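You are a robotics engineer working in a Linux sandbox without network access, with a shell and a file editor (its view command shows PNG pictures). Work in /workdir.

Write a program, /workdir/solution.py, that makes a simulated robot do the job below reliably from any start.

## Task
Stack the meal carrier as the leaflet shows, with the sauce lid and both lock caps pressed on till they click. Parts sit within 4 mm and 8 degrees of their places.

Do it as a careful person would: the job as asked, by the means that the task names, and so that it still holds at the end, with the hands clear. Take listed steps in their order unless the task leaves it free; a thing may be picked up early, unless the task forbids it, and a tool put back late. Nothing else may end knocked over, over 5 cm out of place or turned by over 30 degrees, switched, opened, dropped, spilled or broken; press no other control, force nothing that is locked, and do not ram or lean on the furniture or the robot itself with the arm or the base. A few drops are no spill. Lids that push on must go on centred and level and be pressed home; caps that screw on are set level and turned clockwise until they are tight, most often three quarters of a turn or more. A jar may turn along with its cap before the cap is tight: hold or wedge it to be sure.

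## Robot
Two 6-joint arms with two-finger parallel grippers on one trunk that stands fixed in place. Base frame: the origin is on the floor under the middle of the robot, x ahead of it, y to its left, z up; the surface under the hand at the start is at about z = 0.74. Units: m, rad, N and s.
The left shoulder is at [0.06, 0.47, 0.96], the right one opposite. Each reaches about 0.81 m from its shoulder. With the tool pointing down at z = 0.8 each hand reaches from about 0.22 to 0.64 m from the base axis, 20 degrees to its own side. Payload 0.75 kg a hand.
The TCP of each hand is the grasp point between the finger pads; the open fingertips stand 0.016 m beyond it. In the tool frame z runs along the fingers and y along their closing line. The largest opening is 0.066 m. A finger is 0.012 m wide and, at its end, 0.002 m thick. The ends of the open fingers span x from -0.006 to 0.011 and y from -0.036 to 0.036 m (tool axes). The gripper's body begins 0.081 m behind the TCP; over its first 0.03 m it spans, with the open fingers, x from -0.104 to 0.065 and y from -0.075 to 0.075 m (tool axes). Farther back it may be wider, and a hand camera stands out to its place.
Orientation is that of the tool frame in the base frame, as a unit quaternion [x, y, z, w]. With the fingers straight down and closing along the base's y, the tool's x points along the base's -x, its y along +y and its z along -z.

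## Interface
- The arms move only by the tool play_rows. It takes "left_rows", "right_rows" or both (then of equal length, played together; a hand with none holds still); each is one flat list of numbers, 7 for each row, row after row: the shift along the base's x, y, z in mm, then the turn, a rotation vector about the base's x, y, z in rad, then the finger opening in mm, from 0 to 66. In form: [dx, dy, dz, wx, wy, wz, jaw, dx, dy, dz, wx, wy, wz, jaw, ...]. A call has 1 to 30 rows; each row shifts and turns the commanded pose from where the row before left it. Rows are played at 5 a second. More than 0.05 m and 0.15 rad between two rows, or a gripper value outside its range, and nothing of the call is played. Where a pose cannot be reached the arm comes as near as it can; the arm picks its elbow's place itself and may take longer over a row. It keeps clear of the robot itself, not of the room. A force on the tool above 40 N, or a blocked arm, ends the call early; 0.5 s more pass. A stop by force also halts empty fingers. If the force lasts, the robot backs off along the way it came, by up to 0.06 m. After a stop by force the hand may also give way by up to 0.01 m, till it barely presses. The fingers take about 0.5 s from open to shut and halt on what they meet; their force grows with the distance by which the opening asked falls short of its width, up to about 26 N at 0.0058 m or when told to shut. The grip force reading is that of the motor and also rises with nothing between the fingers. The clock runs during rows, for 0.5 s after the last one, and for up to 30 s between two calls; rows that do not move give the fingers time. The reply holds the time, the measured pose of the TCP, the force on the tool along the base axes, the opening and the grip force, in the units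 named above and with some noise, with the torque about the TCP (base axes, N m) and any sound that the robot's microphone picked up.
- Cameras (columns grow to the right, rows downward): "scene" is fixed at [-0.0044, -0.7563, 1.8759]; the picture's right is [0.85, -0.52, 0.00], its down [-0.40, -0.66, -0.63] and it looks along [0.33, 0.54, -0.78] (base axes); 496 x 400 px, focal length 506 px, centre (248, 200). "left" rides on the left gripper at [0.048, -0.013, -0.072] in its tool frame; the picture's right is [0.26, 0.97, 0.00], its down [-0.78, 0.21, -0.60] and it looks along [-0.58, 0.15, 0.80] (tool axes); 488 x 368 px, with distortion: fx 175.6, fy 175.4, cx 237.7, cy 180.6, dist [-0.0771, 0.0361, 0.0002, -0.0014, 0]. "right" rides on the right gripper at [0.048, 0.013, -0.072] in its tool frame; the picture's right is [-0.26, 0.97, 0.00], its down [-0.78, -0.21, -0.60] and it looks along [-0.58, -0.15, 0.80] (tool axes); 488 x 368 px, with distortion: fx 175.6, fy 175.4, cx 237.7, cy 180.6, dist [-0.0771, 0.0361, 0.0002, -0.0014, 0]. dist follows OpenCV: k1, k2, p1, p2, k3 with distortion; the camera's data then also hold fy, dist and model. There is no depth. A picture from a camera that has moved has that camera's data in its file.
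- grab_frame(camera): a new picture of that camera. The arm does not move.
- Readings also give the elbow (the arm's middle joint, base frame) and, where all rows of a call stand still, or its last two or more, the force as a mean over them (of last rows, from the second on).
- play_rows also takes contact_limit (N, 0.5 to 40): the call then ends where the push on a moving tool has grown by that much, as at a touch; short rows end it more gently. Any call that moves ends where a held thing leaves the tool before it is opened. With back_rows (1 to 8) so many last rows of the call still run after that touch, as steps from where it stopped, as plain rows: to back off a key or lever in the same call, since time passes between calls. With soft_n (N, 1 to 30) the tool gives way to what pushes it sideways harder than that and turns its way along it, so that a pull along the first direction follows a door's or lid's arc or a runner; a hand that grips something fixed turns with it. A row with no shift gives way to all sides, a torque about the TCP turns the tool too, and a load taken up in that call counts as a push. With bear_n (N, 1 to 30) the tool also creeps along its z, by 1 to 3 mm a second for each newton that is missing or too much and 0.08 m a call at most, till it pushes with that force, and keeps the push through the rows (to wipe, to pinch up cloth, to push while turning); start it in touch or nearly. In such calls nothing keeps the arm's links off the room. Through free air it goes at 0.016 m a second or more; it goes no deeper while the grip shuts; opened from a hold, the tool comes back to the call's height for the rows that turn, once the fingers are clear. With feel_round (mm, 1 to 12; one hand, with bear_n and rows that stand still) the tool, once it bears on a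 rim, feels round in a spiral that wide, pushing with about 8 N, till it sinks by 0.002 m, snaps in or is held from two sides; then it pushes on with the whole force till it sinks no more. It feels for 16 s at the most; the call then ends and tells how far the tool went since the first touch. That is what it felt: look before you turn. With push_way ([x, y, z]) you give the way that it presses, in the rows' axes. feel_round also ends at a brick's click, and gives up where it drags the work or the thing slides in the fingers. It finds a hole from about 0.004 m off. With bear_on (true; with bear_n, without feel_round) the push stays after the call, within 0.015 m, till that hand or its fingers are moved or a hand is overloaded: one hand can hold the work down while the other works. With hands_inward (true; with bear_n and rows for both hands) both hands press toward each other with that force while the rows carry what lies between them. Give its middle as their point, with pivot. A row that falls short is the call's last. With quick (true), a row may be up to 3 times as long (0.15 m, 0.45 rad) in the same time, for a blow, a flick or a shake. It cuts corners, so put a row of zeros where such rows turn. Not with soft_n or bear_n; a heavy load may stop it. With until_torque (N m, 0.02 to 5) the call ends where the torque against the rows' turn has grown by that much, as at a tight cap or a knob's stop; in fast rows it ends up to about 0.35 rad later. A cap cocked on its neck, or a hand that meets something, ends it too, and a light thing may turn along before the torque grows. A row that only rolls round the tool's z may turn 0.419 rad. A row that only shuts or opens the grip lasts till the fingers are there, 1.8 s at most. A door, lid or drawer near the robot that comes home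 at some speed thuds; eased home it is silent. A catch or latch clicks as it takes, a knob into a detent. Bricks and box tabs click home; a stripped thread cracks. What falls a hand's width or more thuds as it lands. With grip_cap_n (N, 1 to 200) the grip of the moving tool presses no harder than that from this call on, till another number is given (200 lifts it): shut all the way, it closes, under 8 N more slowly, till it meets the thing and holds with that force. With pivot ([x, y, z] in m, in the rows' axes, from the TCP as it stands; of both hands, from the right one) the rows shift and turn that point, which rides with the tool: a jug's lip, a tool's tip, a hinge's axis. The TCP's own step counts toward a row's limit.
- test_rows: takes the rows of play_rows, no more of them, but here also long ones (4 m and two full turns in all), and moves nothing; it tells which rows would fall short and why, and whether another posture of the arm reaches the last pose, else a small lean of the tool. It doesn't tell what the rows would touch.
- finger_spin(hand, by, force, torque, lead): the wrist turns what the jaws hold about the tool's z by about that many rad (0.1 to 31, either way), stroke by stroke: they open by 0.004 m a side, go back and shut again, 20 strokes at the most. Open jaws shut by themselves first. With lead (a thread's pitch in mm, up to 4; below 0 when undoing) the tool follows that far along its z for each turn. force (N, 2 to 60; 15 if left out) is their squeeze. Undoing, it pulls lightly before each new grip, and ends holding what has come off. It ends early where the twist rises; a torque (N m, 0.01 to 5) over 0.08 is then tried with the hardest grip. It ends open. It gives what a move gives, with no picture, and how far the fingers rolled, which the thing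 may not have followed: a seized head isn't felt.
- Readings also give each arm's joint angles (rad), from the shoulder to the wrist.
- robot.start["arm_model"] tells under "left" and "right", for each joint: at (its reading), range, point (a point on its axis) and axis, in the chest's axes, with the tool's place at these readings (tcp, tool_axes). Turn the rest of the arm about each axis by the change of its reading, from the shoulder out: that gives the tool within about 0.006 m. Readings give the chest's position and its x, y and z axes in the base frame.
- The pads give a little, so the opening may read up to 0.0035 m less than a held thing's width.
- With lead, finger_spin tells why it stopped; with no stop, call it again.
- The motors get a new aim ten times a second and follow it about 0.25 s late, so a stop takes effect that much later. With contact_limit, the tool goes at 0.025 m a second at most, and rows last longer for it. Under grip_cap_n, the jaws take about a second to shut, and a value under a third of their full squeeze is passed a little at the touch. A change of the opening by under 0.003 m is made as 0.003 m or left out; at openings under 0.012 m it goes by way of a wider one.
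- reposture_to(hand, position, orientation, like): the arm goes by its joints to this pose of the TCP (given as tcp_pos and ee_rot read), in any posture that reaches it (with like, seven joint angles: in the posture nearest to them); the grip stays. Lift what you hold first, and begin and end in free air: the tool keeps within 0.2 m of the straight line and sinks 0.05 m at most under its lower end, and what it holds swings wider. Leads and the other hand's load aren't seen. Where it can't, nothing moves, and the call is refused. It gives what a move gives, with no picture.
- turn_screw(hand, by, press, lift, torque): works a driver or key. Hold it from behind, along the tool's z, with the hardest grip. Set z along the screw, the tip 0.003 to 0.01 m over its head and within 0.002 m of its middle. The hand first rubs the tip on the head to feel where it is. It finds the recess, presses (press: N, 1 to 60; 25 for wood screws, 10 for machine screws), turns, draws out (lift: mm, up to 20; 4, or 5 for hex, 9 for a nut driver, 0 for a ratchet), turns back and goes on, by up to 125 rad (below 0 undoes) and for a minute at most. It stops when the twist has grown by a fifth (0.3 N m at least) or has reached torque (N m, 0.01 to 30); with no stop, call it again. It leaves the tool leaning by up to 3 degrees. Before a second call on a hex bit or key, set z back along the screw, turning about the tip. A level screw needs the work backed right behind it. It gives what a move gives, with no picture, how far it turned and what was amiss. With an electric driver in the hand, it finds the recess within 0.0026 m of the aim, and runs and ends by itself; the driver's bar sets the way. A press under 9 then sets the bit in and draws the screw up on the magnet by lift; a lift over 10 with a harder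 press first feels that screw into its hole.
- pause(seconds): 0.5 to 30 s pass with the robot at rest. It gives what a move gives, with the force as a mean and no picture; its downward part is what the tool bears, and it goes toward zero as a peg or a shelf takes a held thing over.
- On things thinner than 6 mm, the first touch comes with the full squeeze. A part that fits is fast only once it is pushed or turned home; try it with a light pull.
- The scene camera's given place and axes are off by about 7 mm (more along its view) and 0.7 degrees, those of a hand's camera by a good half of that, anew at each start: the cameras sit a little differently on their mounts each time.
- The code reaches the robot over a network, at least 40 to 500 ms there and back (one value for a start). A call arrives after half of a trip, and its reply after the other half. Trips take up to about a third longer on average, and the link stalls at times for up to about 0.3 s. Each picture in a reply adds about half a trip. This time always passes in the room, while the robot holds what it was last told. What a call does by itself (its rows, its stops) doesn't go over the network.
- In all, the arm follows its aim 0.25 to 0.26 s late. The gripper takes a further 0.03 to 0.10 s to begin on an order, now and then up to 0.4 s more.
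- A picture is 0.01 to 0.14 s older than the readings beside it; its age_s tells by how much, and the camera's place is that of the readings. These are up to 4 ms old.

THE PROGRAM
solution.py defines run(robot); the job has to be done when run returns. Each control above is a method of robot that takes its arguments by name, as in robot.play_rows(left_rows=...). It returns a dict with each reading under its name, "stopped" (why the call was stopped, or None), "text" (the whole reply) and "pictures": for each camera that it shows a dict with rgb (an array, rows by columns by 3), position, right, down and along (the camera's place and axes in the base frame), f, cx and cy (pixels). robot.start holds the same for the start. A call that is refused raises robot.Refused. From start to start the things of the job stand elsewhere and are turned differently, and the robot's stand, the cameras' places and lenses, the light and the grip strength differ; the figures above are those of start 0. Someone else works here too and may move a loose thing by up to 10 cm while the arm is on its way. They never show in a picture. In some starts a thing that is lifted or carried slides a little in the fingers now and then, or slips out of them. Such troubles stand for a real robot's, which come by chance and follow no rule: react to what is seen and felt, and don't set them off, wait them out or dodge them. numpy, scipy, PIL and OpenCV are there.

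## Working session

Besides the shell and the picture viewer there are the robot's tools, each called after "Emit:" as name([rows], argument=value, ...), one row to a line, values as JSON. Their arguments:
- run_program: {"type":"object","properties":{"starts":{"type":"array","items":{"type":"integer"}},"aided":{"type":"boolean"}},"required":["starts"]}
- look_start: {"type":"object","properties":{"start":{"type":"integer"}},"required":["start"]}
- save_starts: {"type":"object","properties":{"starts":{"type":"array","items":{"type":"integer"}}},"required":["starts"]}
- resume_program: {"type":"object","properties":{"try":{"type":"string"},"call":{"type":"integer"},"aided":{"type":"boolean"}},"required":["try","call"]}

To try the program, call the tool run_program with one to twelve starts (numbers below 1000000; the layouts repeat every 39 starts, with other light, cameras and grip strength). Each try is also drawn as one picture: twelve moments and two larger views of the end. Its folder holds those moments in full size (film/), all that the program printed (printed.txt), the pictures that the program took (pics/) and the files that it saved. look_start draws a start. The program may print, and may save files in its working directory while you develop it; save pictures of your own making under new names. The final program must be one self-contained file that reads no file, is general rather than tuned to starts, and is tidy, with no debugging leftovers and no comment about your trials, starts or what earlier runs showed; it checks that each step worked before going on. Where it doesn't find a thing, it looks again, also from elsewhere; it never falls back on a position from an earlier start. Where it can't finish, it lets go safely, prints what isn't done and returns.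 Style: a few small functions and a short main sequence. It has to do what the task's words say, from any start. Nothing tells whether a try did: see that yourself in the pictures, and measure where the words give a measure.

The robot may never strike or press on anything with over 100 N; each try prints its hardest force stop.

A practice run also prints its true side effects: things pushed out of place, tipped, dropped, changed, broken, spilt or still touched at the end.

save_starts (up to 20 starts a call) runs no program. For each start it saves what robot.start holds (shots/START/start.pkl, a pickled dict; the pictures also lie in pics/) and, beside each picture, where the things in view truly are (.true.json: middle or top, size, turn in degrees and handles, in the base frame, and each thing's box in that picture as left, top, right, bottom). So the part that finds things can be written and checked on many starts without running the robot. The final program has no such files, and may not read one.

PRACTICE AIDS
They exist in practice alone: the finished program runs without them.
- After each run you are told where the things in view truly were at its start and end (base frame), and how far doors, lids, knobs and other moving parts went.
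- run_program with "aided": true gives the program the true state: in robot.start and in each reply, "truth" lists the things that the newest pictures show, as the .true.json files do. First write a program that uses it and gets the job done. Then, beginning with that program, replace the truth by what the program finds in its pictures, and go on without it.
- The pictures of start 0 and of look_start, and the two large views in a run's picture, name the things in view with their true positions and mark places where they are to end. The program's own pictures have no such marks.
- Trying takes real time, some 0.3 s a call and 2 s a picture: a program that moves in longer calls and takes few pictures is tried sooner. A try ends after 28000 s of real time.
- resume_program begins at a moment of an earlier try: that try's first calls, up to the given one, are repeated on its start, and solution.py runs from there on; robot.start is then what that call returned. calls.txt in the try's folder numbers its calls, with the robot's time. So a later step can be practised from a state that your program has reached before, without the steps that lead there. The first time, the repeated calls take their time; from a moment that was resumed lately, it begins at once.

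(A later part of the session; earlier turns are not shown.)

```bash
cd /workdir; cat src/3_vision.py src/4_arm.py
```

```text
# ---------------------------------------------------------------- what is known of the places

class Belief:
    """The joint covariance of all that is estimated; each body owns a slot in it."""

    def __init__(self):
        self.cov, self.bodies = np.zeros((0, 0)), []

    def enrol(self, body, sigma):
        self.bodies.append(body)
        self.cov = block_diag(self.cov, np.diag(np.square(sigma)))
        return slice(len(self.cov) - len(sigma), len(self.cov))

    def dismiss(self, body):
        """Forget the body that was enrolled last."""
        self.bodies.remove(body)
        self.cov = self.cov[:body.slot.start, :body.slot.start]

    def fade(self, slot, keep, cov):
        """Keep only a share of what ties this slot to the others, and add fresh doubt."""
        self.cov[slot] *= keep
        self.cov[:, slot] *= keep
        self.cov[slot, slot] += cov

    def learn(self, jacobian, prior, step, posterior):
        """Take in that some quantity was measured to lie `step` from where it was expected."""
        gain = self.cov @ jacobian.T @ inv(prior)
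        self.cov -= gain @ (prior - posterior) @ gain.T
        self.cov = (self.cov + self.cov.T) / 2
        for body in self.bodies:
            body.correct(gain[body.slot] @ step)


def doubt(tilt, yaw, side, height):
    """Standard deviations of a pose, from degrees and mm."""
    return np.array([tilt * DEG, tilt * DEG, yaw * DEG, side * MM, side * MM, height * MM])


class Body:
    """Something rigid whose pose is estimated relative to its parent (None: the table)."""

    def __init__(self, belief, local, sigma, parent=None):
        self.belief, self.local, self.parent = belief, local, parent
        self.slot = belief.enrol(self, sigma)

    def pose(self):
        return self.parent.pose() @ self.local if self.parent else self.local

    def jacobian(self):
        J = self.parent.jacobian() if self.parent else np.zeros((6, len(self.belief.cov)))
        J[:, self.slot] = adjoint(self.pose())
        return J

    def correct(self, step):
        self.local = self.local @ twist(step)

    def reset(self, T, sigma, parent=None, frame=np.eye(4)):
        """Start afresh at the pose T, with doubts that hold in a frame of the body."""
        self.parent, self.local = parent, inv(parent.pose()) @ T if parent else T
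        self.loosen(sigma, frame, keep=0)

    def loosen(self, sigma, frame=np.eye(4), keep=1):
        root = adjoint(frame) * sigma
        self.belief.fade(self.slot, keep, root @ root.T)


# ---------------------------------------------------------------- pictures

def blur(image, sigma):
    return cv2.GaussianBlur(image, (0, 0), sigma)


def sample(image, pixels):
    flat = pixels.reshape(-1, pixels.shape[-2], 2).astype(np.float32)
    values = cv2.remap(image, flat, None, cv2.INTER_LINEAR, borderMode=cv2.BORDER_CONSTANT)
    return values.reshape(pixels.shape[:-1] + image.shape[2:])


def edge_field(image):
    """For each pixel, how clear an edge it is and which way it faces (as a doubled angle)."""
    dx, dy = (cv2.Sobel(image, -1, *order, scale=1 / 8) for order in ((1, 0), (0, 1)))
    xx, xy, yy = (cv2.transform(a * b, np.ones((1, 3))) for a, b in ((dx, dx), (dx, dy), (dy, dy)))
    return np.dstack([xx - yy, 2 * xy]) / (blur(xx + yy, 1.5) + 2)[..., None]


def likeness(tones, mean, width):
    return np.exp(-0.5 * cv2.transform(((tones - np.float32(mean)) / np.float32(width)) ** 2, np.ones((1, 3))))


def doubled(normals):
    x, y = normals[..., 0], normals[..., 1]
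    return np.stack([x * x - y * y, 2 * x * y], -1)


Match = namedtuple("Match", "step cov quality weight tint")


class View:
    """One picture of a hand camera, and the means to hold shapes against it."""

    def __init__(self, arm, picture, screens=()):
        self.arm, self.q, self.opening, self.screens = arm, arm.q, round(arm.width / MM), list(screens)
        self.focal = np.array([picture["f"], picture["fy"]])
        self.centre = np.array([picture["cx"], picture["cy"]]) - 0.5
        self.lens = np.array(picture["dist"])
        self.rgb = picture["rgb"]
        self.image = blur(100 * np.sqrt(self.rgb / np.float32(255) + 0.02), 0.5)
        self.place()

    def place(self):
        """Work out where the camera was, what its fingers leave free, and the colours."""
        self.pose = self.arm.camera_at(self.q)
        self.free = self.free_pixels()
        field = edge_field(self.image) * self.free[..., None]
        self.fields = {sigma: blur(field, sigma) * sigma / 2 for sigma in (1.5, 3)}
        table = self.pixels(carry(inv(self.pose), TABLE_POINTS))
        logs = np.log(self.rgb / np.float32(255) + 0.04)
        seen = sample(self.free, table) > 0.99
        logs = logs - np.median(sample(logs, table)[seen] if seen.sum() > 20 else logs[self.free > 0], axis=0)
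        tones = cv2.transform(logs, np.array([[0.3, 0.5, 0.2], [1, -1, 0], [0, -1, 1]]))
        self.colours = [np.uint8(255 * self.free * np.max([likeness(tones, *shade) for shade in shades], axis=0))
                        for shades in COLOURS.values()]

    def free_pixels(self):
        rows, columns = self.rgb.shape[:2]
        grid = np.stack(np.meshgrid(np.arange(1.5, columns, 4), np.arange(1.5, rows, 4)), -1)
        rays = cv2.undistortPoints((grid.reshape(-1, 1, 2) - self.centre) / self.focal, np.eye(3), self.lens)
        mount = self.arm.camera.local
        ends = carry(mount, np.c_[rays[:, 0], np.ones(len(rays))])
        hidden = sum(solid.hides(ends, mount[:3, 3], -1.2 * MM) for solid in hand_shape(self.opening, False).solids)
        free = cv2.resize((hidden == 0).astype(np.float32).reshape(grid.shape[:2]), (columns, rows), interpolation=0)
        return cv2.erode(free, np.ones((5, 5)), borderValue=0)

    def pixels(self, points):
        """Project points given in the camera's frame; those behind it land outside the picture."""
        depth = np.maximum(points[..., 2], 1e-3)
        x, y = points[..., 0] / depth, points[..., 1] / depth
        square = np.minimum(x * x + y * y, 5)
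        k1, k2, p1, p2 = self.lens[:4]
        gain = 1 + square * (k1 + k2 * square) + 2 * (p1 * y + p2 * x).clip(-0.1, 0.1)
        return np.stack([x * gain + p2 * square, y * gain + p1 * square], -1) * self.focal + self.centre

    def trace(self, edges, T):
        """Edge points of a shape at the pose T in the camera: places, pixels, normals, weights."""
        points = carry(T, edges[:, :3])
        tangents = edges[:, 3:6] @ np.swapaxes(T[..., :3, :3], -1, -2)
        away = points - tangents * (points * tangents).sum(-1, keepdims=True)
        lean = (edges[:, 8] / size(away)).clip(-0.9, 0.9)[..., None]
        points = points + lean * (np.sqrt(1 - lean ** 2) * np.cross(tangents, away) - lean * away)
        pixels = self.pixels(points)
        along = self.pixels(points + tangents * 1e-4) - pixels
        weights = edges[:, 7] * np.minimum(size(along) * 1e4 * edges[:, 6] / 3, 1)
        return points, pixels, unit(along[..., ::-1] * [1, -1]), weights

    def score(self, edges, spots, T, sigma):
        """How well the picture bears out edges and colours at each of the poses T."""
        _, pixels, normals, weights = self.trace(edges, T)
        total = ((sample(self.fields[sigma], pixels) * doubled(normals)).sum(-1) * weights).sum(-1)
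        return total + self.colour_match(spots, T).sum(-1) * SPOT_WEIGHT

    def colour_match(self, spots, T):
        if not len(spots):
            return np.zeros(T.shape[:-2] + (0,))
        return sample(self.colours[int(spots[0, 3])], self.pixels(carry(T, spots[:, :3]))) / 255

    def nearest_edges(self, pixels, normals, reach):
        """For each pixel, how far along its normal the best edge lies, and how clear it is (0 to 1)."""
        steps = np.arange(-reach - 1, reach + 1.01, 0.5)
        across = pixels[:, None] + steps[:, None] * normals[:, None]
        along = normals[:, None, ::-1] * [1, -1]
        profiles = [sample(self.image, across + k * along) for k in (-1, 0, 1)]
        mean = sum(profiles) / 3
        slope = size(mean[:, 2:] - mean[:, :-2]) - 0.5 * size(profiles[2] - profiles[0])[:, 1:-1]
        before, here, after = slope[:, :-2], slope[:, 1:-1], slope[:, 2:]
        offsets = steps[2:-2] + 0.25 * (before - after) / np.minimum(before - 2 * here + after, -1e-6)
        clear = np.where((here >= before) & (here > after) & (here > 0), here ** 2 / (here ** 2 + 6), 0)
        best = np.arange(len(pixels)), (clear * np.exp(-(steps[2:-2] / reach) ** 2)).argmax(1)
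        return offsets[best].clip(-reach, reach), clear[best]

    def align(self, edges, T, prior, step):
        """Pull the shape onto the picture's edges: the step from T, its covariance, each point's support."""
        for reach in (4, 2.5, 1.5, 1.5):
            here = T @ twist(step)
            points, pixels, normals, weights = self.trace(edges, here)
            slack = np.hypot(1, self.focal[0] * SHAPE_ERROR / points[:, 2])
            variance = EDGE_VARIANCE * slack ** 2 * (1 + (SLIVER / weights.sum()) ** 2)
            moved = self.trace(edges, here @ twist(np.eye(6) * 1e-5))[1]
            J = ((moved - pixels) * normals).sum(-1).T * 1e5
            offsets, clear = self.nearest_edges(pixels, normals, reach)
            change = np.zeros(6)
            for _ in range(3):
                support = clear / (1 + ((offsets - J @ change) / (0.3 + 0.35 * reach) / slack) ** 2) ** 2
                weighted = J.T * weights * support / variance
                posterior = inv(weighted @ J + inv(prior))
                change = posterior @ (weighted @ offsets - np.linalg.solve(prior, step))
            step = step + change
        return step, posterior, support * weights, weights

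    def fit(self, edges, spots, T, prior):
        """The likeliest step from T within the prior, its covariance, and the share of edges borne out."""
        few = edges[::len(edges) // 100 + 1]
        steps = DICE.normal(size=(1500, 6))
        steps[0] = 0
        odds = (steps ** 2).sum(1)
        steps = steps @ np.linalg.cholesky(prior).T
        shifts = self.pixels(carry(T @ twist(steps[:40]), few[:, :3]))
        wander = np.median(size(shifts - shifts[0]))
        count = int(np.clip(12 * wander ** 2, 1, len(steps)))
        scores = self.score(few, spots, T @ twist(steps[:count]), 3 if wander > 4 else 1.5)
        results = []
        for i in np.argsort(0.2 * odds[:count] - scores)[:int(np.clip(wander * 1.5, 1, 10))]:
            step, posterior, support, weights = self.align(edges, T, prior, steps[i])
            colour = self.colour_match(spots, T @ twist(step))
            merit = support.sum() + SPOT_WEIGHT * colour.sum() - 0.5 * step @ np.linalg.solve(prior, step)
            tint = min(1, (colour.sum() + 1) / (0.3 * len(colour) + 1))
            results.append((merit, step, posterior, support.sum() / weights.sum(), weights.sum(), tint))
        return Match(*max(results, key=lambda result: result[0])[1:])

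    def bore(self, T):
        """The evidence that a lock cap, at the pose T in the camera, shows its dark bore at its foot."""
        middle, ring = (np.median(sample(self.image, self.pixels(carry(T, rim(radius, 0, MM)))).sum(-1))
                        for radius in (2 * MM, 7 * MM))
        return max(T[:3, 2] @ unit(T[:3, 3]) - 0.25, 0) * (0.83 - middle / ring) if ring else 0

    def covers(self, T):
        """Whether the place T lies in or near the picture."""
        return (abs(self.pixels((inv(self.pose) @ T)[:3, 3]) - self.centre) < self.centre + 60).all()

    def visible(self, shape, T, screens):
        """The edges and spots of a shape at T (in the world) that none of the screens (shape, pose) hides."""
        relative = inv(self.pose) @ T
        points = np.vstack([self.trace(shape.edges, relative)[0], carry(relative, shape.spots[:, :3])])
        shown = sample(self.free, self.pixels(points)) > 0.99
        for screen, S in screens if shown.any() else ():
            back = inv(S) @ self.pose
            local = carry(back, points)
            if screen.near(local[shown], back[:3, 3]):
                for solid in screen.solids:
                    shown &= ~solid.hides(local, back[:3, 3])
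        return shape.edges[shown[:len(shape.edges)]], shape.spots[shown[len(shape.edges):]]


SPOT_WEIGHT = 1.0
EDGE_VARIANCE = 0.7
SHAPE_ERROR = 0.5 * MM
SLIVER = 40     # an outline with less weight in sight than this is trusted less
TABLE_POINTS = np.array(corners(spread(0.22, 0.7, 0.02), spread(-0.55, 0.5, 0.02), [TABLE]))


class Chart:
    """Maps, seen from straight above, of the edges and colours that some views show at a given height."""
    CELL = 2.5 * MM

    def __init__(self, views, low=(0.17, -0.85), high=(0.95, 0.65)):
        self.views, self.levels = views, {}
        self.grid = np.dstack(np.meshgrid(*(np.arange(a, b, self.CELL) for a, b in zip(low, high)), [0.0]))

    def level(self, z, colour):
        """The map of a colour at the height z or, with no colour, the two maps of the edges."""
        z = round(z / 0.005) * 0.005
        if (z, colour) not in self.levels:
            total, count = 0, 0.25
            for view in self.views:
                points = carry(inv(view.pose), self.grid + [0, 0, z]).astype(np.float32)
                pixels = view.pixels(points).astype(np.float32)
                weight = cv2.erode(sample(view.free, pixels), None) * np.minimum(0.42 / size(points), 1) ** 4
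                maps = (edge_field(sample(view.image, pixels)) if colour is None
                        else sample(view.colours[colour], pixels)[..., None] / np.float32(255))
                total, count = total + maps * weight[..., None], count + weight
            self.levels[z, colour] = [np.pad(blur(layer / count, 1.2), 100) for layer in np.moveaxis(total, 2, 0)]
        return self.levels[z, colour]

    def scores(self, shape, T):
        """How well the shape fits, posed as T but shifted to each second cell."""
        edges = shape.edges[(abs(shape.edges[:, 5]) < 0.1) & (shape.edges[:, 8] == 0)]
        edges = edges[::len(edges) // 120 + 1]
        facing = -doubled(edges[:, 3:6] @ T[:3, :3].T) * edges[:, 7:8] / len(edges)
        terms = [(p, None, layer, w[layer]) for p, w in zip(carry(T, edges[:, :3]), facing) for layer in (0, 1)]
        terms += [(p, int(colour), 0, 0.6 / len(shape.spots))
                  for p, colour in zip(carry(T, shape.spots[:, :3]), shape.spots[:, 3])]
        rows, columns = self.grid.shape[:2]
        total = np.zeros(self.grid[::2, ::2].shape[:2], np.float32)
        for p, colour, layer, weight in terms:
            x, y = (p[:2] / self.CELL).round().astype(int) + 100
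            total += np.float32(weight) * self.level(p[2], colour)[layer][y:y + rows:2, x:x + columns:2]
        return total

    def candidates(self, shape, allowed, count, height):
        """The best upright poses of a shape on allowed cells."""
        step = max(0.007 / size(shape.edges[:, :2]).max(), 3 * DEG)
        yaws = spread(*shape.yaws, step)[:-1] if shape.turns else [0]
        scores = np.array([self.scores(shape, shift(z=height) @ about(2, yaw)) for yaw in yaws])
        cells = self.grid[::2, ::2]
        best = scores.max(0) * allowed(cells)
        for _ in range(count):
            i, j = np.unravel_index(best.argmax(), best.shape)
            if best[i, j] > 0.08:
                yield shift(*cells[i, j, :2], height) @ about(2, yaws[scores[:, i, j].argmax()])
            best[size(cells - cells[i, j]) < 0.025] = 0


# ---------------------------------------------------------------- the arms

UPPER, FOREARM, HAND, CRANK = 0.30584, 0.3, 0.2, 0.1958
ARM_DOUBT = np.r_[np.array([1, 0.6, 0.6, 3, 2.5, 3]) * DEG, np.full(3, 5 * MM)]
WOBBLE = np.array([0.12, 0.12, 0.12, 0.25, 0.25, 0.25]) * DEG


class Linkage:
    """An arm's kinematics, with estimated errors of its joints and of its shoulder's place."""

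    def __init__(self, belief, side):
        self.belief, self.side, self.sign = belief, side, -1 if side == "left" else 1
        self.shoulder = np.array([0.06, -0.47 * self.sign, 0.96])
        self.error = np.zeros(15)    # lasting joint errors, shoulder, passing joint errors
        self.slot = belief.enrol(self, np.r_[ARM_DOUBT, WOBBLE])
        self.q = self.settled = np.zeros(6)
        gaze = about(2, (90 + 14.9 * self.sign) * DEG) @ about(0, -36.66 * DEG)
        self.camera = Body(belief, shift(0.0484, 0.0128 * self.sign, -0.0722) @ gaze, doubt(0.4, 0.4, 3.5, 3.5), self)

    def links(self, q, true=True):
        """The frames of the six joints and of the tool, as they truly are or as the robot reads them."""
        q = (q + true * (self.error[:6] + self.error[9:])) * [self.sign, 1, 1, self.sign, 1, self.sign]
        waist = shift(*self.shoulder + true * self.error[6:9]) @ about(2, q[..., 0])
        upper = waist @ about(1, q[..., 1])
        fore = upper @ shift(0.0595, 0, 0.3) @ about(1, q[..., 2])
        wrist = fore @ shift(z=FOREARM) @ about(2, q[..., 3])
        bend = wrist @ about(1, q[..., 4])
        roll = bend @ about(2, q[..., 5])
        return waist, upper, fore, wrist, bend, roll, roll @ shift(z=HAND)

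    def pose(self):
        return self.links(self.q)[-1]

    def camera_at(self, q):
        return self.links(q)[-1] @ self.camera.local

    def joints(self, T):
        """The readings at which the tool truly has the poses T; not a number where out of reach."""
        w = T[..., :3, 3] - HAND * T[..., :3, 2] - self.shoulder - self.error[6:9]
        cos = (size(w) ** 2 - UPPER ** 2 - FOREARM ** 2) / (2 * UPPER * FOREARM)
        bend = np.arccos(np.where(cos < 1.03, cos.clip(-1, 0.99), np.nan))
        waist = np.arctan2(w[..., 1], w[..., 0])
        lean = np.arctan2(size(w[..., :2]), w[..., 2]) - np.arctan2(np.sin(bend), UPPER / FOREARM + np.cos(bend))
        M = about(1, -lean - bend) @ about(2, -waist) @ T
        q = np.stack([waist, lean - CRANK, bend + CRANK, np.arctan2(M[..., 1, 2], M[..., 0, 2]), tilt_of(M),
                      np.arctan2(M[..., 2, 1], -M[..., 2, 0])], -1)
        return q * [self.sign, 1, 1, self.sign, 1, self.sign] - self.error[:6] - self.error[9:]

    def axes(self):
        """The step of the world that a unit turn of each joint stands for."""
        frames = self.links(self.q)
        return np.array([adjoint(T)[:, axis] * (self.sign if axis == 2 else 1)
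                         for T, axis in zip(frames, (2, 1, 1, 2, 1, 2))]).T

    def jacobian(self):
        J, axes = np.zeros((6, len(self.belief.cov))), self.axes()
        J[:, self.slot] = np.hstack([axes, np.eye(6)[:, 3:], axes])
        return J

    def correct(self, step):
        self.error = self.error + step

    def settle(self):
        """Forget the passing errors, the more the farther the arm has gone."""
        keep = np.exp(-size(self.q - self.settled) / 0.6)
        self.settled = self.q
        self.error[9:] *= keep
        self.belief.fade(slice(self.slot.start + 9, self.slot.stop), keep, np.diag(WOBBLE ** 2) * (1 - keep ** 2))

    def read(self, reply):
        """Take the joint readings, refined by the finer reading of the tool's position."""
        self.q = np.delete(reply[self.side + "_joint angles"], 2)
        self.width, self.bearing = reply[self.side + "_grip_width"], reply[self.side + "_contact_force"][2]
        tcp = self.links(self.q + np.vstack([np.zeros(6), np.eye(6) * 1e-5]), False)[-1][:, :3, 3]
        J = (tcp[1:] - tcp[0]).T * 1e5
        self.q = self.q + J.T @ np.linalg.solve(J @ J.T + 0.01 * np.eye(3), reply[self.side + "_tcp_pos"] - tcp[0])


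STIFFNESS = np.array([43, 265, 227, 10.4, 37, 10.4])     # of the joints, in N m / rad
FRICTION = np.array([2, 14, 7, 1.5, 2, 1.5]) * 1e-3      # by how much a moving joint trails its aim
SAG = np.array([0, 22, 5, 0, 0, 0]) * 1e-3
LOWEST = np.array([-2.2, -1.2, CRANK + 0.2, -2.6, 0.19, -2.87])
HIGHEST = np.array([2.2, 1.205, 2.7, 2.6, 2.08, 2.87])


class Trouble(Exception):
    """A step did not work out. `lost` is a part that has to be found again, beside the one in work."""

    def __init__(self, reason, lost=None):
        super().__init__(reason)
        self.lost = lost


class Arm(Linkage):
    """Moves one arm, making up for the sag and the friction of its joints."""

    def __init__(self, robot, belief, side, pair):
        super().__init__(belief, side)
        self.robot, self.pair, self.jaw, self.held, self.heard = robot, pair, 66, None, ""
        self.read(robot.start)
        self.sag, self.aim = SAG.copy(), self.q - SAG

    def strain(self, q):
        """The cost of postures: it rises toward the joints' limits and is infinite beyond them."""
        room = np.minimum(q - LOWEST, HIGHEST - q)
        return np.where(room > 0, np.exp(-abs(room) / 0.17), np.inf).sum(-1) * 2

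    def play(self, aims, rest=1, **options):
        """Send joint aims as rows. Tells whether all of them were played."""
        aims = [self.aim, *aims]
        T = self.links(np.array(aims + aims[-1:] * rest), False)[-1]
        rows = np.c_[np.diff(T[:, :3, 3], axis=0) / MM, turn_of(T[1:] @ inv(T[:-1])), np.full(len(T) - 1, self.jaw)]
        self.aim = aims[-1]
        for chunk in np.array_split(rows, (len(rows) + 29) // 30):
            try:
                reply = self.robot.play_rows(**{self.side + "_rows": chunk.ravel().tolist()}, **options)
            except self.robot.Refused:
                self.aim = self.q - self.sag
                raise Trouble("the robot refused the move") from None
            for arm in self.pair:    # an arm at rest creeps, too
                arm.read(reply)
            self.heard += str(reply.get("heard", ""))
            if reply["stopped"] or "out of reach" in reply["text"]:
                self.sag, self.aim = SAG.copy(), self.q - SAG
                if self.held and "left the tool" in str(reply["stopped"]):
                    T = self.held.pose()
                    self.held.reset(shift(z=TABLE - T[2, 3]) @ T, doubt(5, 5, 10, 10))
                    self.held = None
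                    raise Trouble("it slipped out of the fingers")
                return False
        return True

    def follow(self, path, stride=0.045, touching=False, **options):
        """Go through these joint readings, at most `stride` metres a row."""
        aims, last, lead = [self.aim], self.q, self.aim - self.q + self.sag
        for q in path:
            moving = abs(q - last) > 0.0006
            lead = np.where(moving, np.sign(q - last) * FRICTION, lead)
            aim, last = np.where(moving | (len(path) > 1), q - self.sag + lead, aims[-1]), q
            T = self.links(np.linspace(aims[-1], aim, 21), False)[-1]
            shifts, turns = size(np.diff(T[:, :3, 3], axis=0)), size(turn_of(T[1:] @ inv(T[:-1])))
            rows = 20 * max(shifts.max() / stride, turns.max() / 0.14)
            aims += list(np.linspace(aims[-1], aim, int(rows) + 2)[1:])
        played = self.play(aims[1:], **options)
        if played and not touching:
            self.sag += np.where(moving, 0.6 * (self.q - last), 0)
        return played

    def line(self, T, stride=0.015, partly=False, **options):
        """Take the tool straight to the pose T or, if `partly` will do, as far toward it as it reaches."""
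        start = self.pose()
        shares = spread(0, 1, stride / (size(T[:3, 3] - start[:3, 3]) + 1e-9))[1:, None]
        poses = pose(turn=shares * turn_of(T @ inv(start))) @ start
        poses[:, :3, 3] = start[:3, 3] + shares * (T[:3, 3] - start[:3, 3])
        path = self.joints(poses)
        sound = np.logical_and.accumulate((abs(np.diff(np.vstack([self.q, path]), axis=0)) < 1).all(1))
        if not sound[0 if partly else -1]:
            raise Trouble("out of reach")
        return self.follow(path[sound], **options)

    def tool_jacobian(self):
        """How the tool turns and how its tip shifts with each joint."""
        return adjoint(shift(*-self.pose()[:3, 3])) @ self.axes()

    def home_in(self, T, tolerance):
        """Nudge the tool to the pose T, sparing the two joints that stick the most, unless it comes to bear."""
        weights = 1 / np.array([0.008, 0.008, 0.006, 0.0003, 0.0003, 0.001])
        for slack in np.linspace(1, 2.4, 13):
            error = np.r_[turn_of(T @ inv(self.pose())), T[:3, 3] - self.pose()[:3, 3]]
            if size(error * [0.03, 0.03, 0.04, 1, 1, tolerance / 0.003]) < tolerance * slack or self.bearing > 14:
                break
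            J, choices = self.tool_jacobian() * weights[:, None], []
            for spared, cost in (([1, 2], 0), ([2], 4), ([1], 5), ([], 9)):
                step = np.linalg.pinv(J * ~np.isin(range(6), spared), 1e-9) @ (error * weights)
                choices.append((cost + size(J @ step - error * weights) ** 2 + size(step / 0.1) ** 2, step))
            self.follow([self.q + min(choices, key=lambda choice: choice[0])[1].clip(-0.2, 0.2)])

    def press(self, T, force):
        """Go toward the pose T, and push down with this force on arriving there."""
        q = self.joints(T)
        if np.isnan(q).any():
            raise Trouble("out of reach")
        push = -force * self.tool_jacobian()[5] / STIFFNESS
        aim = q - self.sag + push + np.clip(push + q - self.q, -FRICTION, FRICTION)
        self.play(list(np.linspace(self.aim, aim, 6)[1:]), rest=2)

    def grip(self, jaw):
        self.jaw = jaw
        self.play([], rest=3)
```

```bash
cd /workdir; cat src/5_world.py src/6_planner.py
```

```text
# ---------------------------------------------------------------- the things on the table

Hold = namedtuple("Hold", "grips pads widths opening leans roll push")


def hold(places, tilts, widths, opening, depth=4.5, leans=(0,), roll=0, push=0):
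    """How to take a part. A place is where the pads meet it, `depth` mm from their tips, y being the closing line.

    A good grip reads between the two widths. The hand may lean sideways as it closes, and a round bar may roll
    between the pads by some degrees. To get at a thin plate, the tips push on what it lies on with some newtons.
    """
    pads = shift(2.5 * MM, 0, (16 - depth) * MM)
    ways = about(2, np.array([[0], [np.pi]])) @ about(1, np.pi - np.array(tilts) * DEG) @ inv(pads)
    grips = (places[:, None] @ ways.reshape(-1, 4, 4)).reshape(-1, 4, 4)
    return Hold(grips, pads, widths, opening, pads @ about(0, np.array(leans) * DEG) @ inv(pads), roll * DEG, push)


SLIDE = np.array([1 * DEG, 4 * DEG, 1.5 * DEG, 2 * MM, 0.4 * MM, 2 * MM])     # of a part between the pads
SEEN = 0.3                                                                    # the least share of edges borne out


class Part(Body):
    def __init__(self, belief, name, shape, radius, holds):
        super().__init__(belief, np.eye(4), np.zeros(6))
        self.name, self.shape, self.radius, self.holds = name, shape, radius, holds
        self.small = size(shape.skin[:, :2]).max() < 0.03
        self.known, self.snapped, self.quality = False, False, 0

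    @property
    def fallen(self):
        return tilt_of(self.pose()) > 1

    @property
    def hold(self):
        """How to take the part as it stands or lies now; None if it is not to be moved."""
        return self.holds[-1 if self.fallen else 0] if self.holds else None

    def doubt(self, tilt, yaw, side, height):
        return doubt(tilt, yaw * bool(self.shape.turns), side, height)

    def skin(self):
        return carry(self.pose(), self.shape.skin)

    def covers(self, points):
        """Which points lie over the part's outline."""
        local = carry(inv(self.pose()), points)[..., :2]
        if self.shape.turns == 1:
            return (abs(local) < abs(self.shape.skin[:, :2]).max(0)).all(-1)
        return size(local) < self.radius

    def upset(self):
        """The covariance of a mishap that may have shifted the part unseen."""
        if isinstance(self.parent, Linkage):
            root = adjoint(inv(self.local) @ self.hold.pads) * SLIDE * [6, 3, 4, 2.5, 3, 2.5]
            return root @ root.T
        stacked = self.parent and self.parent.hold
        raised = 4 if self.small else 0.2     # a small part may stand on the board's edge
        return np.diag(self.doubt(*(5, 3, 2.5, 3) if stacked else (raised, 8, 12, raised)) ** 2)

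    def root(self):
        return self.parent.root() if isinstance(self.parent, Part) else self

    def rides_on(self, other):
        return self is other or isinstance(self.parent, Part) and self.parent.rides_on(other)


Sighting = namedtuple("Sighting", "rating pose views")


class World:
    def __init__(self):
        self.belief = Belief()
        self.parts = []

    def add(self, name, shape, radius, *holds):
        self.parts.append(Part(self.belief, name, shape, radius * MM, holds))
        return self.parts[-1]

    def others(self, without=None):
        """The parts that have been found, but for one and whatever it carries."""
        return [part for part in self.parts if part.known and not part.rides_on(without)]

    def screens(self, without=None):
        return [(part.shape, part.pose()) for part in self.others(without)]

    def assembly(self, part):
        """The shape of a part together with all that it carries."""
        shape = Shape(part.shape.turns)
        shape.yaws = part.shape.yaws
        for other in [part] + [other for other in self.parts if other.rides_on(part) and other is not part]:
            shape.include(other.shape, inv(part.pose()) @ other.pose())
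        return shape

    def observe(self, view, part, least, suspect):
        """Match one part in the view and, if it fits, learn from it. None if too little of it is in sight."""
        view.pose, T = view.arm.camera.pose(), part.pose()
        edges, spots = view.visible(part.shape, T, self.screens() + view.screens)
        relative = inv(view.pose) @ T
        if len(edges) < 12 or view.trace(edges, relative)[3].sum() < 10:
            return None
        H = adjoint(inv(T)) @ (part.jacobian() - view.arm.camera.jacobian())
        prior = H @ self.belief.cov @ H.T + np.diag(doubt(0.2, 0.2, 0.3, 0.3) ** 2)
        match = view.fit(edges, spots, relative, prior)
        watched = isinstance(part.parent, Linkage) and part.parent is not view.arm
        if suspect and (match.quality < 0.23 or not watched):
            rival = view.fit(edges, spots, relative, prior + part.upset())
            if rival.quality * rival.tint ** 0.3 > max(0.36, match.quality * 1.3 + 2.5 / match.weight):
                match, prior = rival, prior + part.upset()
                self.belief.fade(part.slot, 1, part.upset())
        part.quality = max(part.quality, match.quality)
        if match.quality > least:
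            self.belief.learn(H, prior, match.step, match.cov)
        return match

    def update(self, view, parts, least=0.33, suspect=None):
        """Match parts in the view: first the one that may have been shifted, then the largest in the picture."""
        def rank(part):
            edges = view.visible(part.shape, part.pose(), self.screens() + view.screens)[0]
            return part is suspect, view.trace(edges, inv(view.pose) @ part.pose())[3].sum()

        now, view.arm.q = view.arm.q, view.q
        view.arm.settle()
        view.pose = view.arm.camera.pose()
        matches = {part: self.observe(view, part, least, part is suspect) for part in sorted(parts, key=rank)[::-1]}
        view.pose, view.arm.q = view.arm.camera.pose(), now
        return matches

    def vacant(self, part, points):
        """Which of these places on the table no other part takes up."""
        taken = [other.covers(points) for other in self.others(part) if other.name != "board"]
        return ~np.any(taken + [points[..., 0] < (0.6 if part and part.name == "leaflet" else 0.215)], axis=0)

    def polish(self, shape, views, poses, sigma):
        """The best poses near the given ones, by random search; with few views it is thorough and gives several."""
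        def ranked(poses, scale, count, fineness=1.5):
            poses = poses[np.arange(count) % len(poses)]
            places = shift(*poses[:, :3, 3].T)
            poses = places @ twist(DICE.normal(size=(count, 6)) * sigma * scale) @ inv(places) @ poses
            return poses[np.argsort(-sum(view.score(edges, shape.spots, inv(view.pose) @ poses, fineness)
                                         for view in views))]

        edges, thorough = shape.edges[::len(shape.edges) // 100 + 1], len(views) < 3
        poses = ranked(poses, 1.3, 3000) if thorough else ranked(poses, 1, 240, 3)
        for _ in range(3 if thorough else 1):
            if len(poses):
                best = ranked(ranked(poses[:1 if thorough else 6], 0.55, 240)[:6], 0.25, 240)[0]
                yield best
                poses = poses[size(carry(poses, edges[::9, :3]) - carry(best, edges[::9, :3])).mean(1) > 0.005]

    def matches(self, shape, views, T, screens):
        """For each view that shows the shape at about the pose T: the view, the match, and the pose in its camera."""
        for view in views:
            edges, spots = view.visible(shape, T, screens + [(shape, T)] + view.screens)
            if len(edges) > 10:
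                match = view.fit(edges, spots, inv(view.pose) @ T, np.diag(doubt(0.3, 0.5, 1, 1) ** 2))
                yield view, match, inv(view.pose) @ T @ twist(match.step)

    def rate(self, shape, views, T, screens):
        """The share of the shape's outline that the views bear out at the pose T."""
        matches = [match for _, match, _ in self.matches(shape, views, T, screens)]
        return sum(m.quality * m.tint * m.weight for m in matches) / (12 + sum(m.weight for m in matches))

    def right_way_round(self, shape, views, T, screens):
        """The pose T of a lock cap, turned end for end if its bore shows at the wrong end."""
        evidence = [view.bore(S) - view.bore(S @ END_FOR_END) for view, _, S in self.matches(shape, views, T, screens)]
        return T if sum(evidence) + 0.03 * T[2, 2] > 0 else T @ END_FOR_END

    def rests(self, part, T):
        """The ways in which the part may rest near T: poses to start from, their spread and their odds."""
        turn = 0.003 / size(part.shape.edges[:, :2]).max() / DEG
        round_about = about(2, spread(0, 2 * np.pi, 3 * DEG))
        upright = T @ round_about if part.name == "frame" else T[None]
        ring = T[:3, 3] + rim(part.radius + 0.012, 0, 0.01)
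        boarded = sum(other.covers(ring).mean() for other in self.others(part) if other.name == "board")
        if boarded < 1:
            yield upright, part.doubt(0, turn, 2.5, 0), 1
        if boarded > 0.3:
            yield shift(z=0.009) @ upright, part.doubt(0, turn, 3.5, 0), 1
        if 0 < boarded < 1 and part.radius < 0.03 or T[2, 3] > TABLE and part.small:
            yield shift(z=0.005) @ upright, doubt(10, 0, 3, 2), 0.85
        if part.name == "lock cap":
            for height in [0] * int(boarded < 1) + [0.009] * int(boarded > 0.3):
                yield shift(z=0.0097 + height) @ T @ round_about @ LYING, doubt(0, 5, 3, 0), 0.95

    def guesses(self, part, shape, chart):
        """Where the part may be: on the table or, if it has been seen before, in a dish or still on the stack."""
        floors = [(functools.partial(self.vacant, part), 5, TABLE)]
        if part.known and part.small:
            floors += [(dish.covers, 1, dish.pose()[2, 3] + 0.0025) for dish in self.others(part) if dish.radius == DISH
                       and not any(other.radius == DISH and other.pose()[2, 3] > dish.pose()[2, 3] + 0.01
                                   and dish.covers(other.pose()[None, :3, 3])[0] for other in self.others())]
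        for floor in floors:
            for T in chart.candidates(shape, *floor):
                yield from self.rests(part, T)
        if part.known and part.name in TOPPLED:
            for T in chart.candidates(Shape(1).include(shape, TOPPLED[part.name]), *floors[0]):
                yield from self.rests(part, T @ TOPPLED[part.name])
        if part.parent:
            yield part.pose()[None], part.doubt(0.3, 0.3, 0.3, 0.3), 1.3
            yield part.pose()[None], part.doubt(5, 3, 2.5, 2.5), 0.9

    def search(self, part, chart):
        """Sightings of the part on the chart, one for each place, the best first."""
        results, shape, screens = [], self.assembly(part), self.screens(part)
        for poses, sigma, odds in self.guesses(part, shape, chart) if chart.views else ():
            views = [view for view in chart.views if view.covers(poses[0])]
            for T in self.polish(shape, views, poses, sigma) if views else ():
                T = self.right_way_round(shape, views, T, screens) if part.name == "lock cap" else T
                results.append((odds * self.rate(shape, views, T, screens), T))
        results.sort(key=lambda result: -result[0])
        return [Sighting(rating, T, chart.views) for i, (rating, T) in enumerate(results)
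                if rating > 0.12 and all(size(T[:2, 3] - better[:2, 3]) > 0.03 for _, better in results[:i])]

    def enter(self, part, T):
        """Note that the part, with all that it carries, has been found at the pose T."""
        if part.shape.turns == 2 and T[:3, 0] @ part.pose()[:3, 0] < 0:
            T = T @ about(2, np.pi)
        part.reset(T, part.doubt(*(0.1, 2, 3, 0.3) if tilt_of(T) < 0.01 else (5, 5, 3, 3)))
        for other in self.parts:
            other.known |= other.rides_on(part)

    def calibrate(self, views):
        """A first calibration of both arms, on whatever pots and lids each picture shows."""
        start, parts, self.parts = self.belief.cov.copy(), self.parts, []
        for view in views:
            self.update(view, self.others(), 0.4)
            chart = Chart([view])
            for shape in (lid_shape(), pot_shape()):
                for T in chart.candidates(shape, lambda cells: self.vacant(None, cells), 4, TABLE):
                    if size(T[:3, 3] - view.pose[:3, 3]) < 0.55 and self.vacant(None, T[None, :3, 3])[0]:
                        mark = self.add("mark", shape, 100)
                        mark.reset(T, doubt(0.1, 0, 15, 0.2))
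                        mark.known = True
                        match = self.update(view, [mark], 0.5)[mark]
                        mark.known = bool(match and match.quality > 0.5)
                        if not mark.known:
                            self.belief.dismiss(self.parts.pop())
        self.replay(views, start)
        while self.parts:
            self.belief.dismiss(self.parts.pop())
        self.parts = parts

    def replay(self, views, start):
        """Go through the views again, starting from the present estimates but with the first doubts."""
        self.belief.cov[:] = 0
        self.belief.cov[:len(start), :len(start)] = start
        for part in self.others():
            part.loosen(part.doubt(0.1, 3, 5, 0.2) * (not part.parent))
        for view in views:
            view.place()
            self.update(view, self.others())


DISH = 60 * MM                                    # the radius of pots and lids
LYING = about(0, 90 * DEG) @ shift(z=-0.0105)     # a lock cap on its side, about its middle
END_FOR_END = shift(z=0.021) @ about(0, np.pi)
TOPPLED = {"handle": shift(0, 0.02, 0.0124) @ about(0, 96 * DEG),
           "divider": shift(0, 0.017, 0.0016) @ about(0, 90 * DEG)}


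# ---------------------------------------------------------------- finding room for the arms

SLEEVE = Tube(32, 0, 0, 300, step=16).skin
BACK = shift(z=-0.07)       # from a grip, back along the fingers
LIFT = shift(z=0.04)


def arm_skin(arm, q, hand):
    """Points on the hand (given in the tool's frame) and on the forearm, for the joint readings q."""
    frames = arm.links(q)
    return np.concatenate([carry(frames[-1], hand), carry(frames[2], SLEEVE)], axis=-2)


def loaded_hand(arm):
    """Points on the gripper and on what it holds, in the tool's frame."""
    hand = hand_shape(round(arm.width / MM if arm.held else arm.jaw)).skin
    return np.vstack([hand, carry(arm.held.local, arm.held.shape.skin[::2])]) if arm.held else hand


class Room:
    """What an arm has to keep clear of: some points, the table, the trunk and the unseen far corner."""

    def __init__(self, clouds):
        self.tree = cKDTree(np.vstack(clouds), balanced_tree=False, compact_nodes=False)

    def gaps(self, points):
        x, y, z = np.moveaxis(points, -1, 0)
        return np.min([self.tree.query(points, distance_upper_bound=0.035)[0].clip(None, 0.035), z - TABLE,
                       np.maximum(x - 0.12, np.maximum(z - 1, abs(y) - 0.25)), np.maximum(0.72 - x, y + 0.58)], axis=0)

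    def crowding(self, arm, q, opening):
        """The cost of how near things come at these postures; fingertips may come nearer than the rest."""
        hand = hand_shape(opening).skin
        hand = hand[hand[:, 2] < 0.008]
        leeway = np.r_[np.interp(hand[:, 2], [-0.06, 0], [1, 1.7]), np.ones(len(SLEEVE))]
        gap = (self.gaps(arm_skin(arm, q, hand)) * leeway).min()
        return 8 * max(0, 1 - gap / 0.022) ** 2 if gap > 0.0065 else np.inf

    def passable(self, arm, hand, ends, gaps, margin):
        """Whether the way between two postures keeps the margin, or at least gains room away from its ends."""
        travel = size(np.diff(arm_skin(arm, np.linspace(*ends, 5), hand[::40]), axis=0)).sum(0).max()
        shares = spread(0, 1, 0.012 / (travel + 1e-9))
        need = np.minimum(gaps[0] + 0.1 * travel * shares, gaps[1] + 0.1 * travel * (1 - shares)).clip(None, margin)
        q = ends[0] + shares[:, None] * (ends[1] - ends[0])
        if arm.held:
            tilts = tilt_of(arm.links(q)[-1] @ arm.held.local)
            if tilts.max() > max(tilts[[0, -1]]) + 20 * DEG:
                return False
        return all((self.gaps(arm_skin(arm, q[i::4], hand)).min(1) > need[i::4] - 0.003).all()
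                   for i in range(min(4, len(q))))

    def route(self, arm, goal, margin):
        """Postures that lead to the goal, by a lazily checked road map. None if there are none."""
        hand, ends = loaded_hand(arm), np.array([arm.q, goal])
        gaps = self.gaps(arm_skin(arm, ends, hand)).min(1)
        if self.passable(arm, hand, ends, gaps, margin):
            return [goal]
        nodes = waypoints(arm, ends)
        room = self.gaps(arm_skin(arm, nodes, hand[::3])).min(1)
        nodes, gaps = np.vstack([ends, nodes[room > margin]]), np.r_[gaps, room[room > margin]]
        lengths, checked = size((nodes[:, None] - nodes) * [1, 1.2, 0.8, 0.4, 0.4, 0.3]) + 0.05, set()
        for _ in range(200):
            before, path = dijkstra(lengths, indices=0, return_predecessors=True)[1], [1]
            if before[1] < 0:
                return None
            while path[0]:
                path.insert(0, before[path[0]])
            for edge in zip(path, path[1:]):
                if edge not in checked and not self.passable(arm, hand, nodes[[*edge]], gaps[[*edge]], margin):
                    lengths[edge] = np.inf
                    break
                checked.add(edge)
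            else:
                return list(nodes[path[1:]])
        return None


def waypoints(arm, ends, count=90):
    """Postures above, and a little beside, the direct way between two postures."""
    T = arm.links(ends[0] + DICE.uniform(-0.5, 1.5, (600, 1)).clip(0, 1) * (ends[1] - ends[0]))[-1]
    inward = unit((arm.shoulder - T[:, :3, 3]) * [1, 1, 0]) * DICE.uniform(0, 0.15, (600, 1))
    aside = (inward + DICE.normal(0, 0.04, (600, 3))) * DICE.uniform(-0.3, 1, (600, 1)).clip(0)
    T[:, :3, 3] += aside + DICE.uniform(0, 0.27, (600, 1)) * [0, 0, 1]
    q = arm.joints(T)
    return q[np.isfinite(arm.strain(q)) & (T[:, 2, 3] < 1.12)][:count]


def cheapest(costs, extra):
    """The index with the least cost plus extra cost, where the extra is dear to work out and never negative."""
    best, least = None, np.inf
    for index in zip(*np.unravel_index(np.argsort(costs, axis=None), costs.shape)):
        if not costs[index] < least:
            break
        total = costs[index] + extra(*index)
        if total < least:
            best, least = index, total
    return best


def effort(arm, T):
    """The cost of runs of tool poses (along the last axis but two) for the arm, from its joints and its tilt."""
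    q = arm.joints(T)
    unbroken = (abs(np.diff(q, axis=-2)) < 1.2).all((-1, -2))
    return np.where(unbroken, arm.strain(q).max(-1), np.inf) + (tilt_of(-T[..., 0, :, :]) / (42 * DEG)) ** 2


Plan = namedtuple("Plan", "arm grip reach course")


def choose(arms, world, part, courses, prices=0):
    """The best free arm and grip to take the part with, and the best of the courses (runs of its poses) to give it."""
    in_the_way = [arm_skin(arm, arm.q, loaded_hand(arm)) for arm in arms if arm.held]
    arms, grips, leans = [arm for arm in arms if not arm.held], part.hold.grips, part.hold.leans
    takes = part.pose() @ grips[:, None] @ leans
    takes = np.stack([takes, takes @ BACK @ shift(z=0.035), takes @ BACK, LIFT @ takes], axis=2)
    cocked = abs((part.pose() @ grips)[:, None, 2, 1]) / (4 * DEG)
    taking = np.array([effort(arm, takes) + size(turn_of(leans)) / (2 * DEG) + cocked for arm in arms])
    costs = taking.min(-1)[:, None] + np.zeros((len(courses), 1)) + prices

    def puts(course, grip):
        T = courses[course] @ grips[grip]
        return np.concatenate([T, T[..., -1:, :, :] @ np.array([BACK @ shift(z=0.035), BACK])], axis=-3)

    for a, grip in zip(*np.nonzero(np.isfinite(taking.min(-1)))):
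        costs[a, :, grip] += effort(arms[a], puts(slice(None), grip)) if cocked[grip] < 5 else np.inf
    rooms = [Room([other.skin() for other in world.others()] + in_the_way),
             Room([other.skin() for other in world.others(part)])]
    known = {}

    def crowding(a, stage, T):
        key = a, stage, (T[[0, -1]].round(3) + 0.0).tobytes()
        if key not in known:
            known[key] = rooms[stage].crowding(arms[a], arms[a].joints(T), part.hold.opening)
        return known[key]

    def extra(a, course, grip):
        first = crowding(a, 0, takes[grip, taking[a, grip].argmin(), :3])
        return first if first == np.inf else first + crowding(a, 1, puts(course, grip))

    best = cheapest(costs, extra)
    if best is None:
        return None
    a, course, grip = best
    return Plan(arms[a], grips[grip], grips[grip] @ leans[taking[a, grip].argmin()], course)


def vantage(arm, room, points, screens, ranges, shun):
    """A posture in which the arm's camera sees the points, if it can from another side than the places to shun."""
    spot = (points.min(0) + points.max(0)) / 2
    bearing, dip, distance, roll = (grid.ravel() for grid in np.meshgrid(
        np.arange(0, 360, 20) * DEG, np.array([25, 38, 51, 64, 77]) * DEG, ranges, np.array([0, 140, 180, 220]) * DEG))
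    sights = shift(*spot) @ about(2, bearing) @ about(1, 90 * DEG + dip) @ shift(z=-distance)
    q = arm.joints(sights @ about(2, roll) @ about(1, 9 * DEG) @ shift(*-arm.camera.local[:3, 3]))
    costs = arm.strain(q) + ((dip - 46 * DEG) / (25 * DEG)) ** 2 + (distance - ranges[0]) / 0.06 + np.sin(roll) ** 2
    costs += DICE.uniform(0, 0.4, len(costs)) + 0.5 * (size(q - arm.q) > 0.1)
    for place in shun:
        costs += 4 * (sights[:, :3, 2] @ unit(spot - place)).clip(0) ** 2

    def extra(i):
        if room.gaps(arm_skin(arm, q[i], hand_shape(66).skin)).min() < 0.026:
            return np.inf
        hidden = [solid.hides(carry(inv(T), points), carry(inv(T), sights[i, None, :3, 3])[0])
                  for shape, T in screens for solid in shape.solids]
        return 5 * np.any(hidden, axis=0).mean() if hidden else 0

    best = cheapest(costs, extra)
    return None if best is None else q[best]
```

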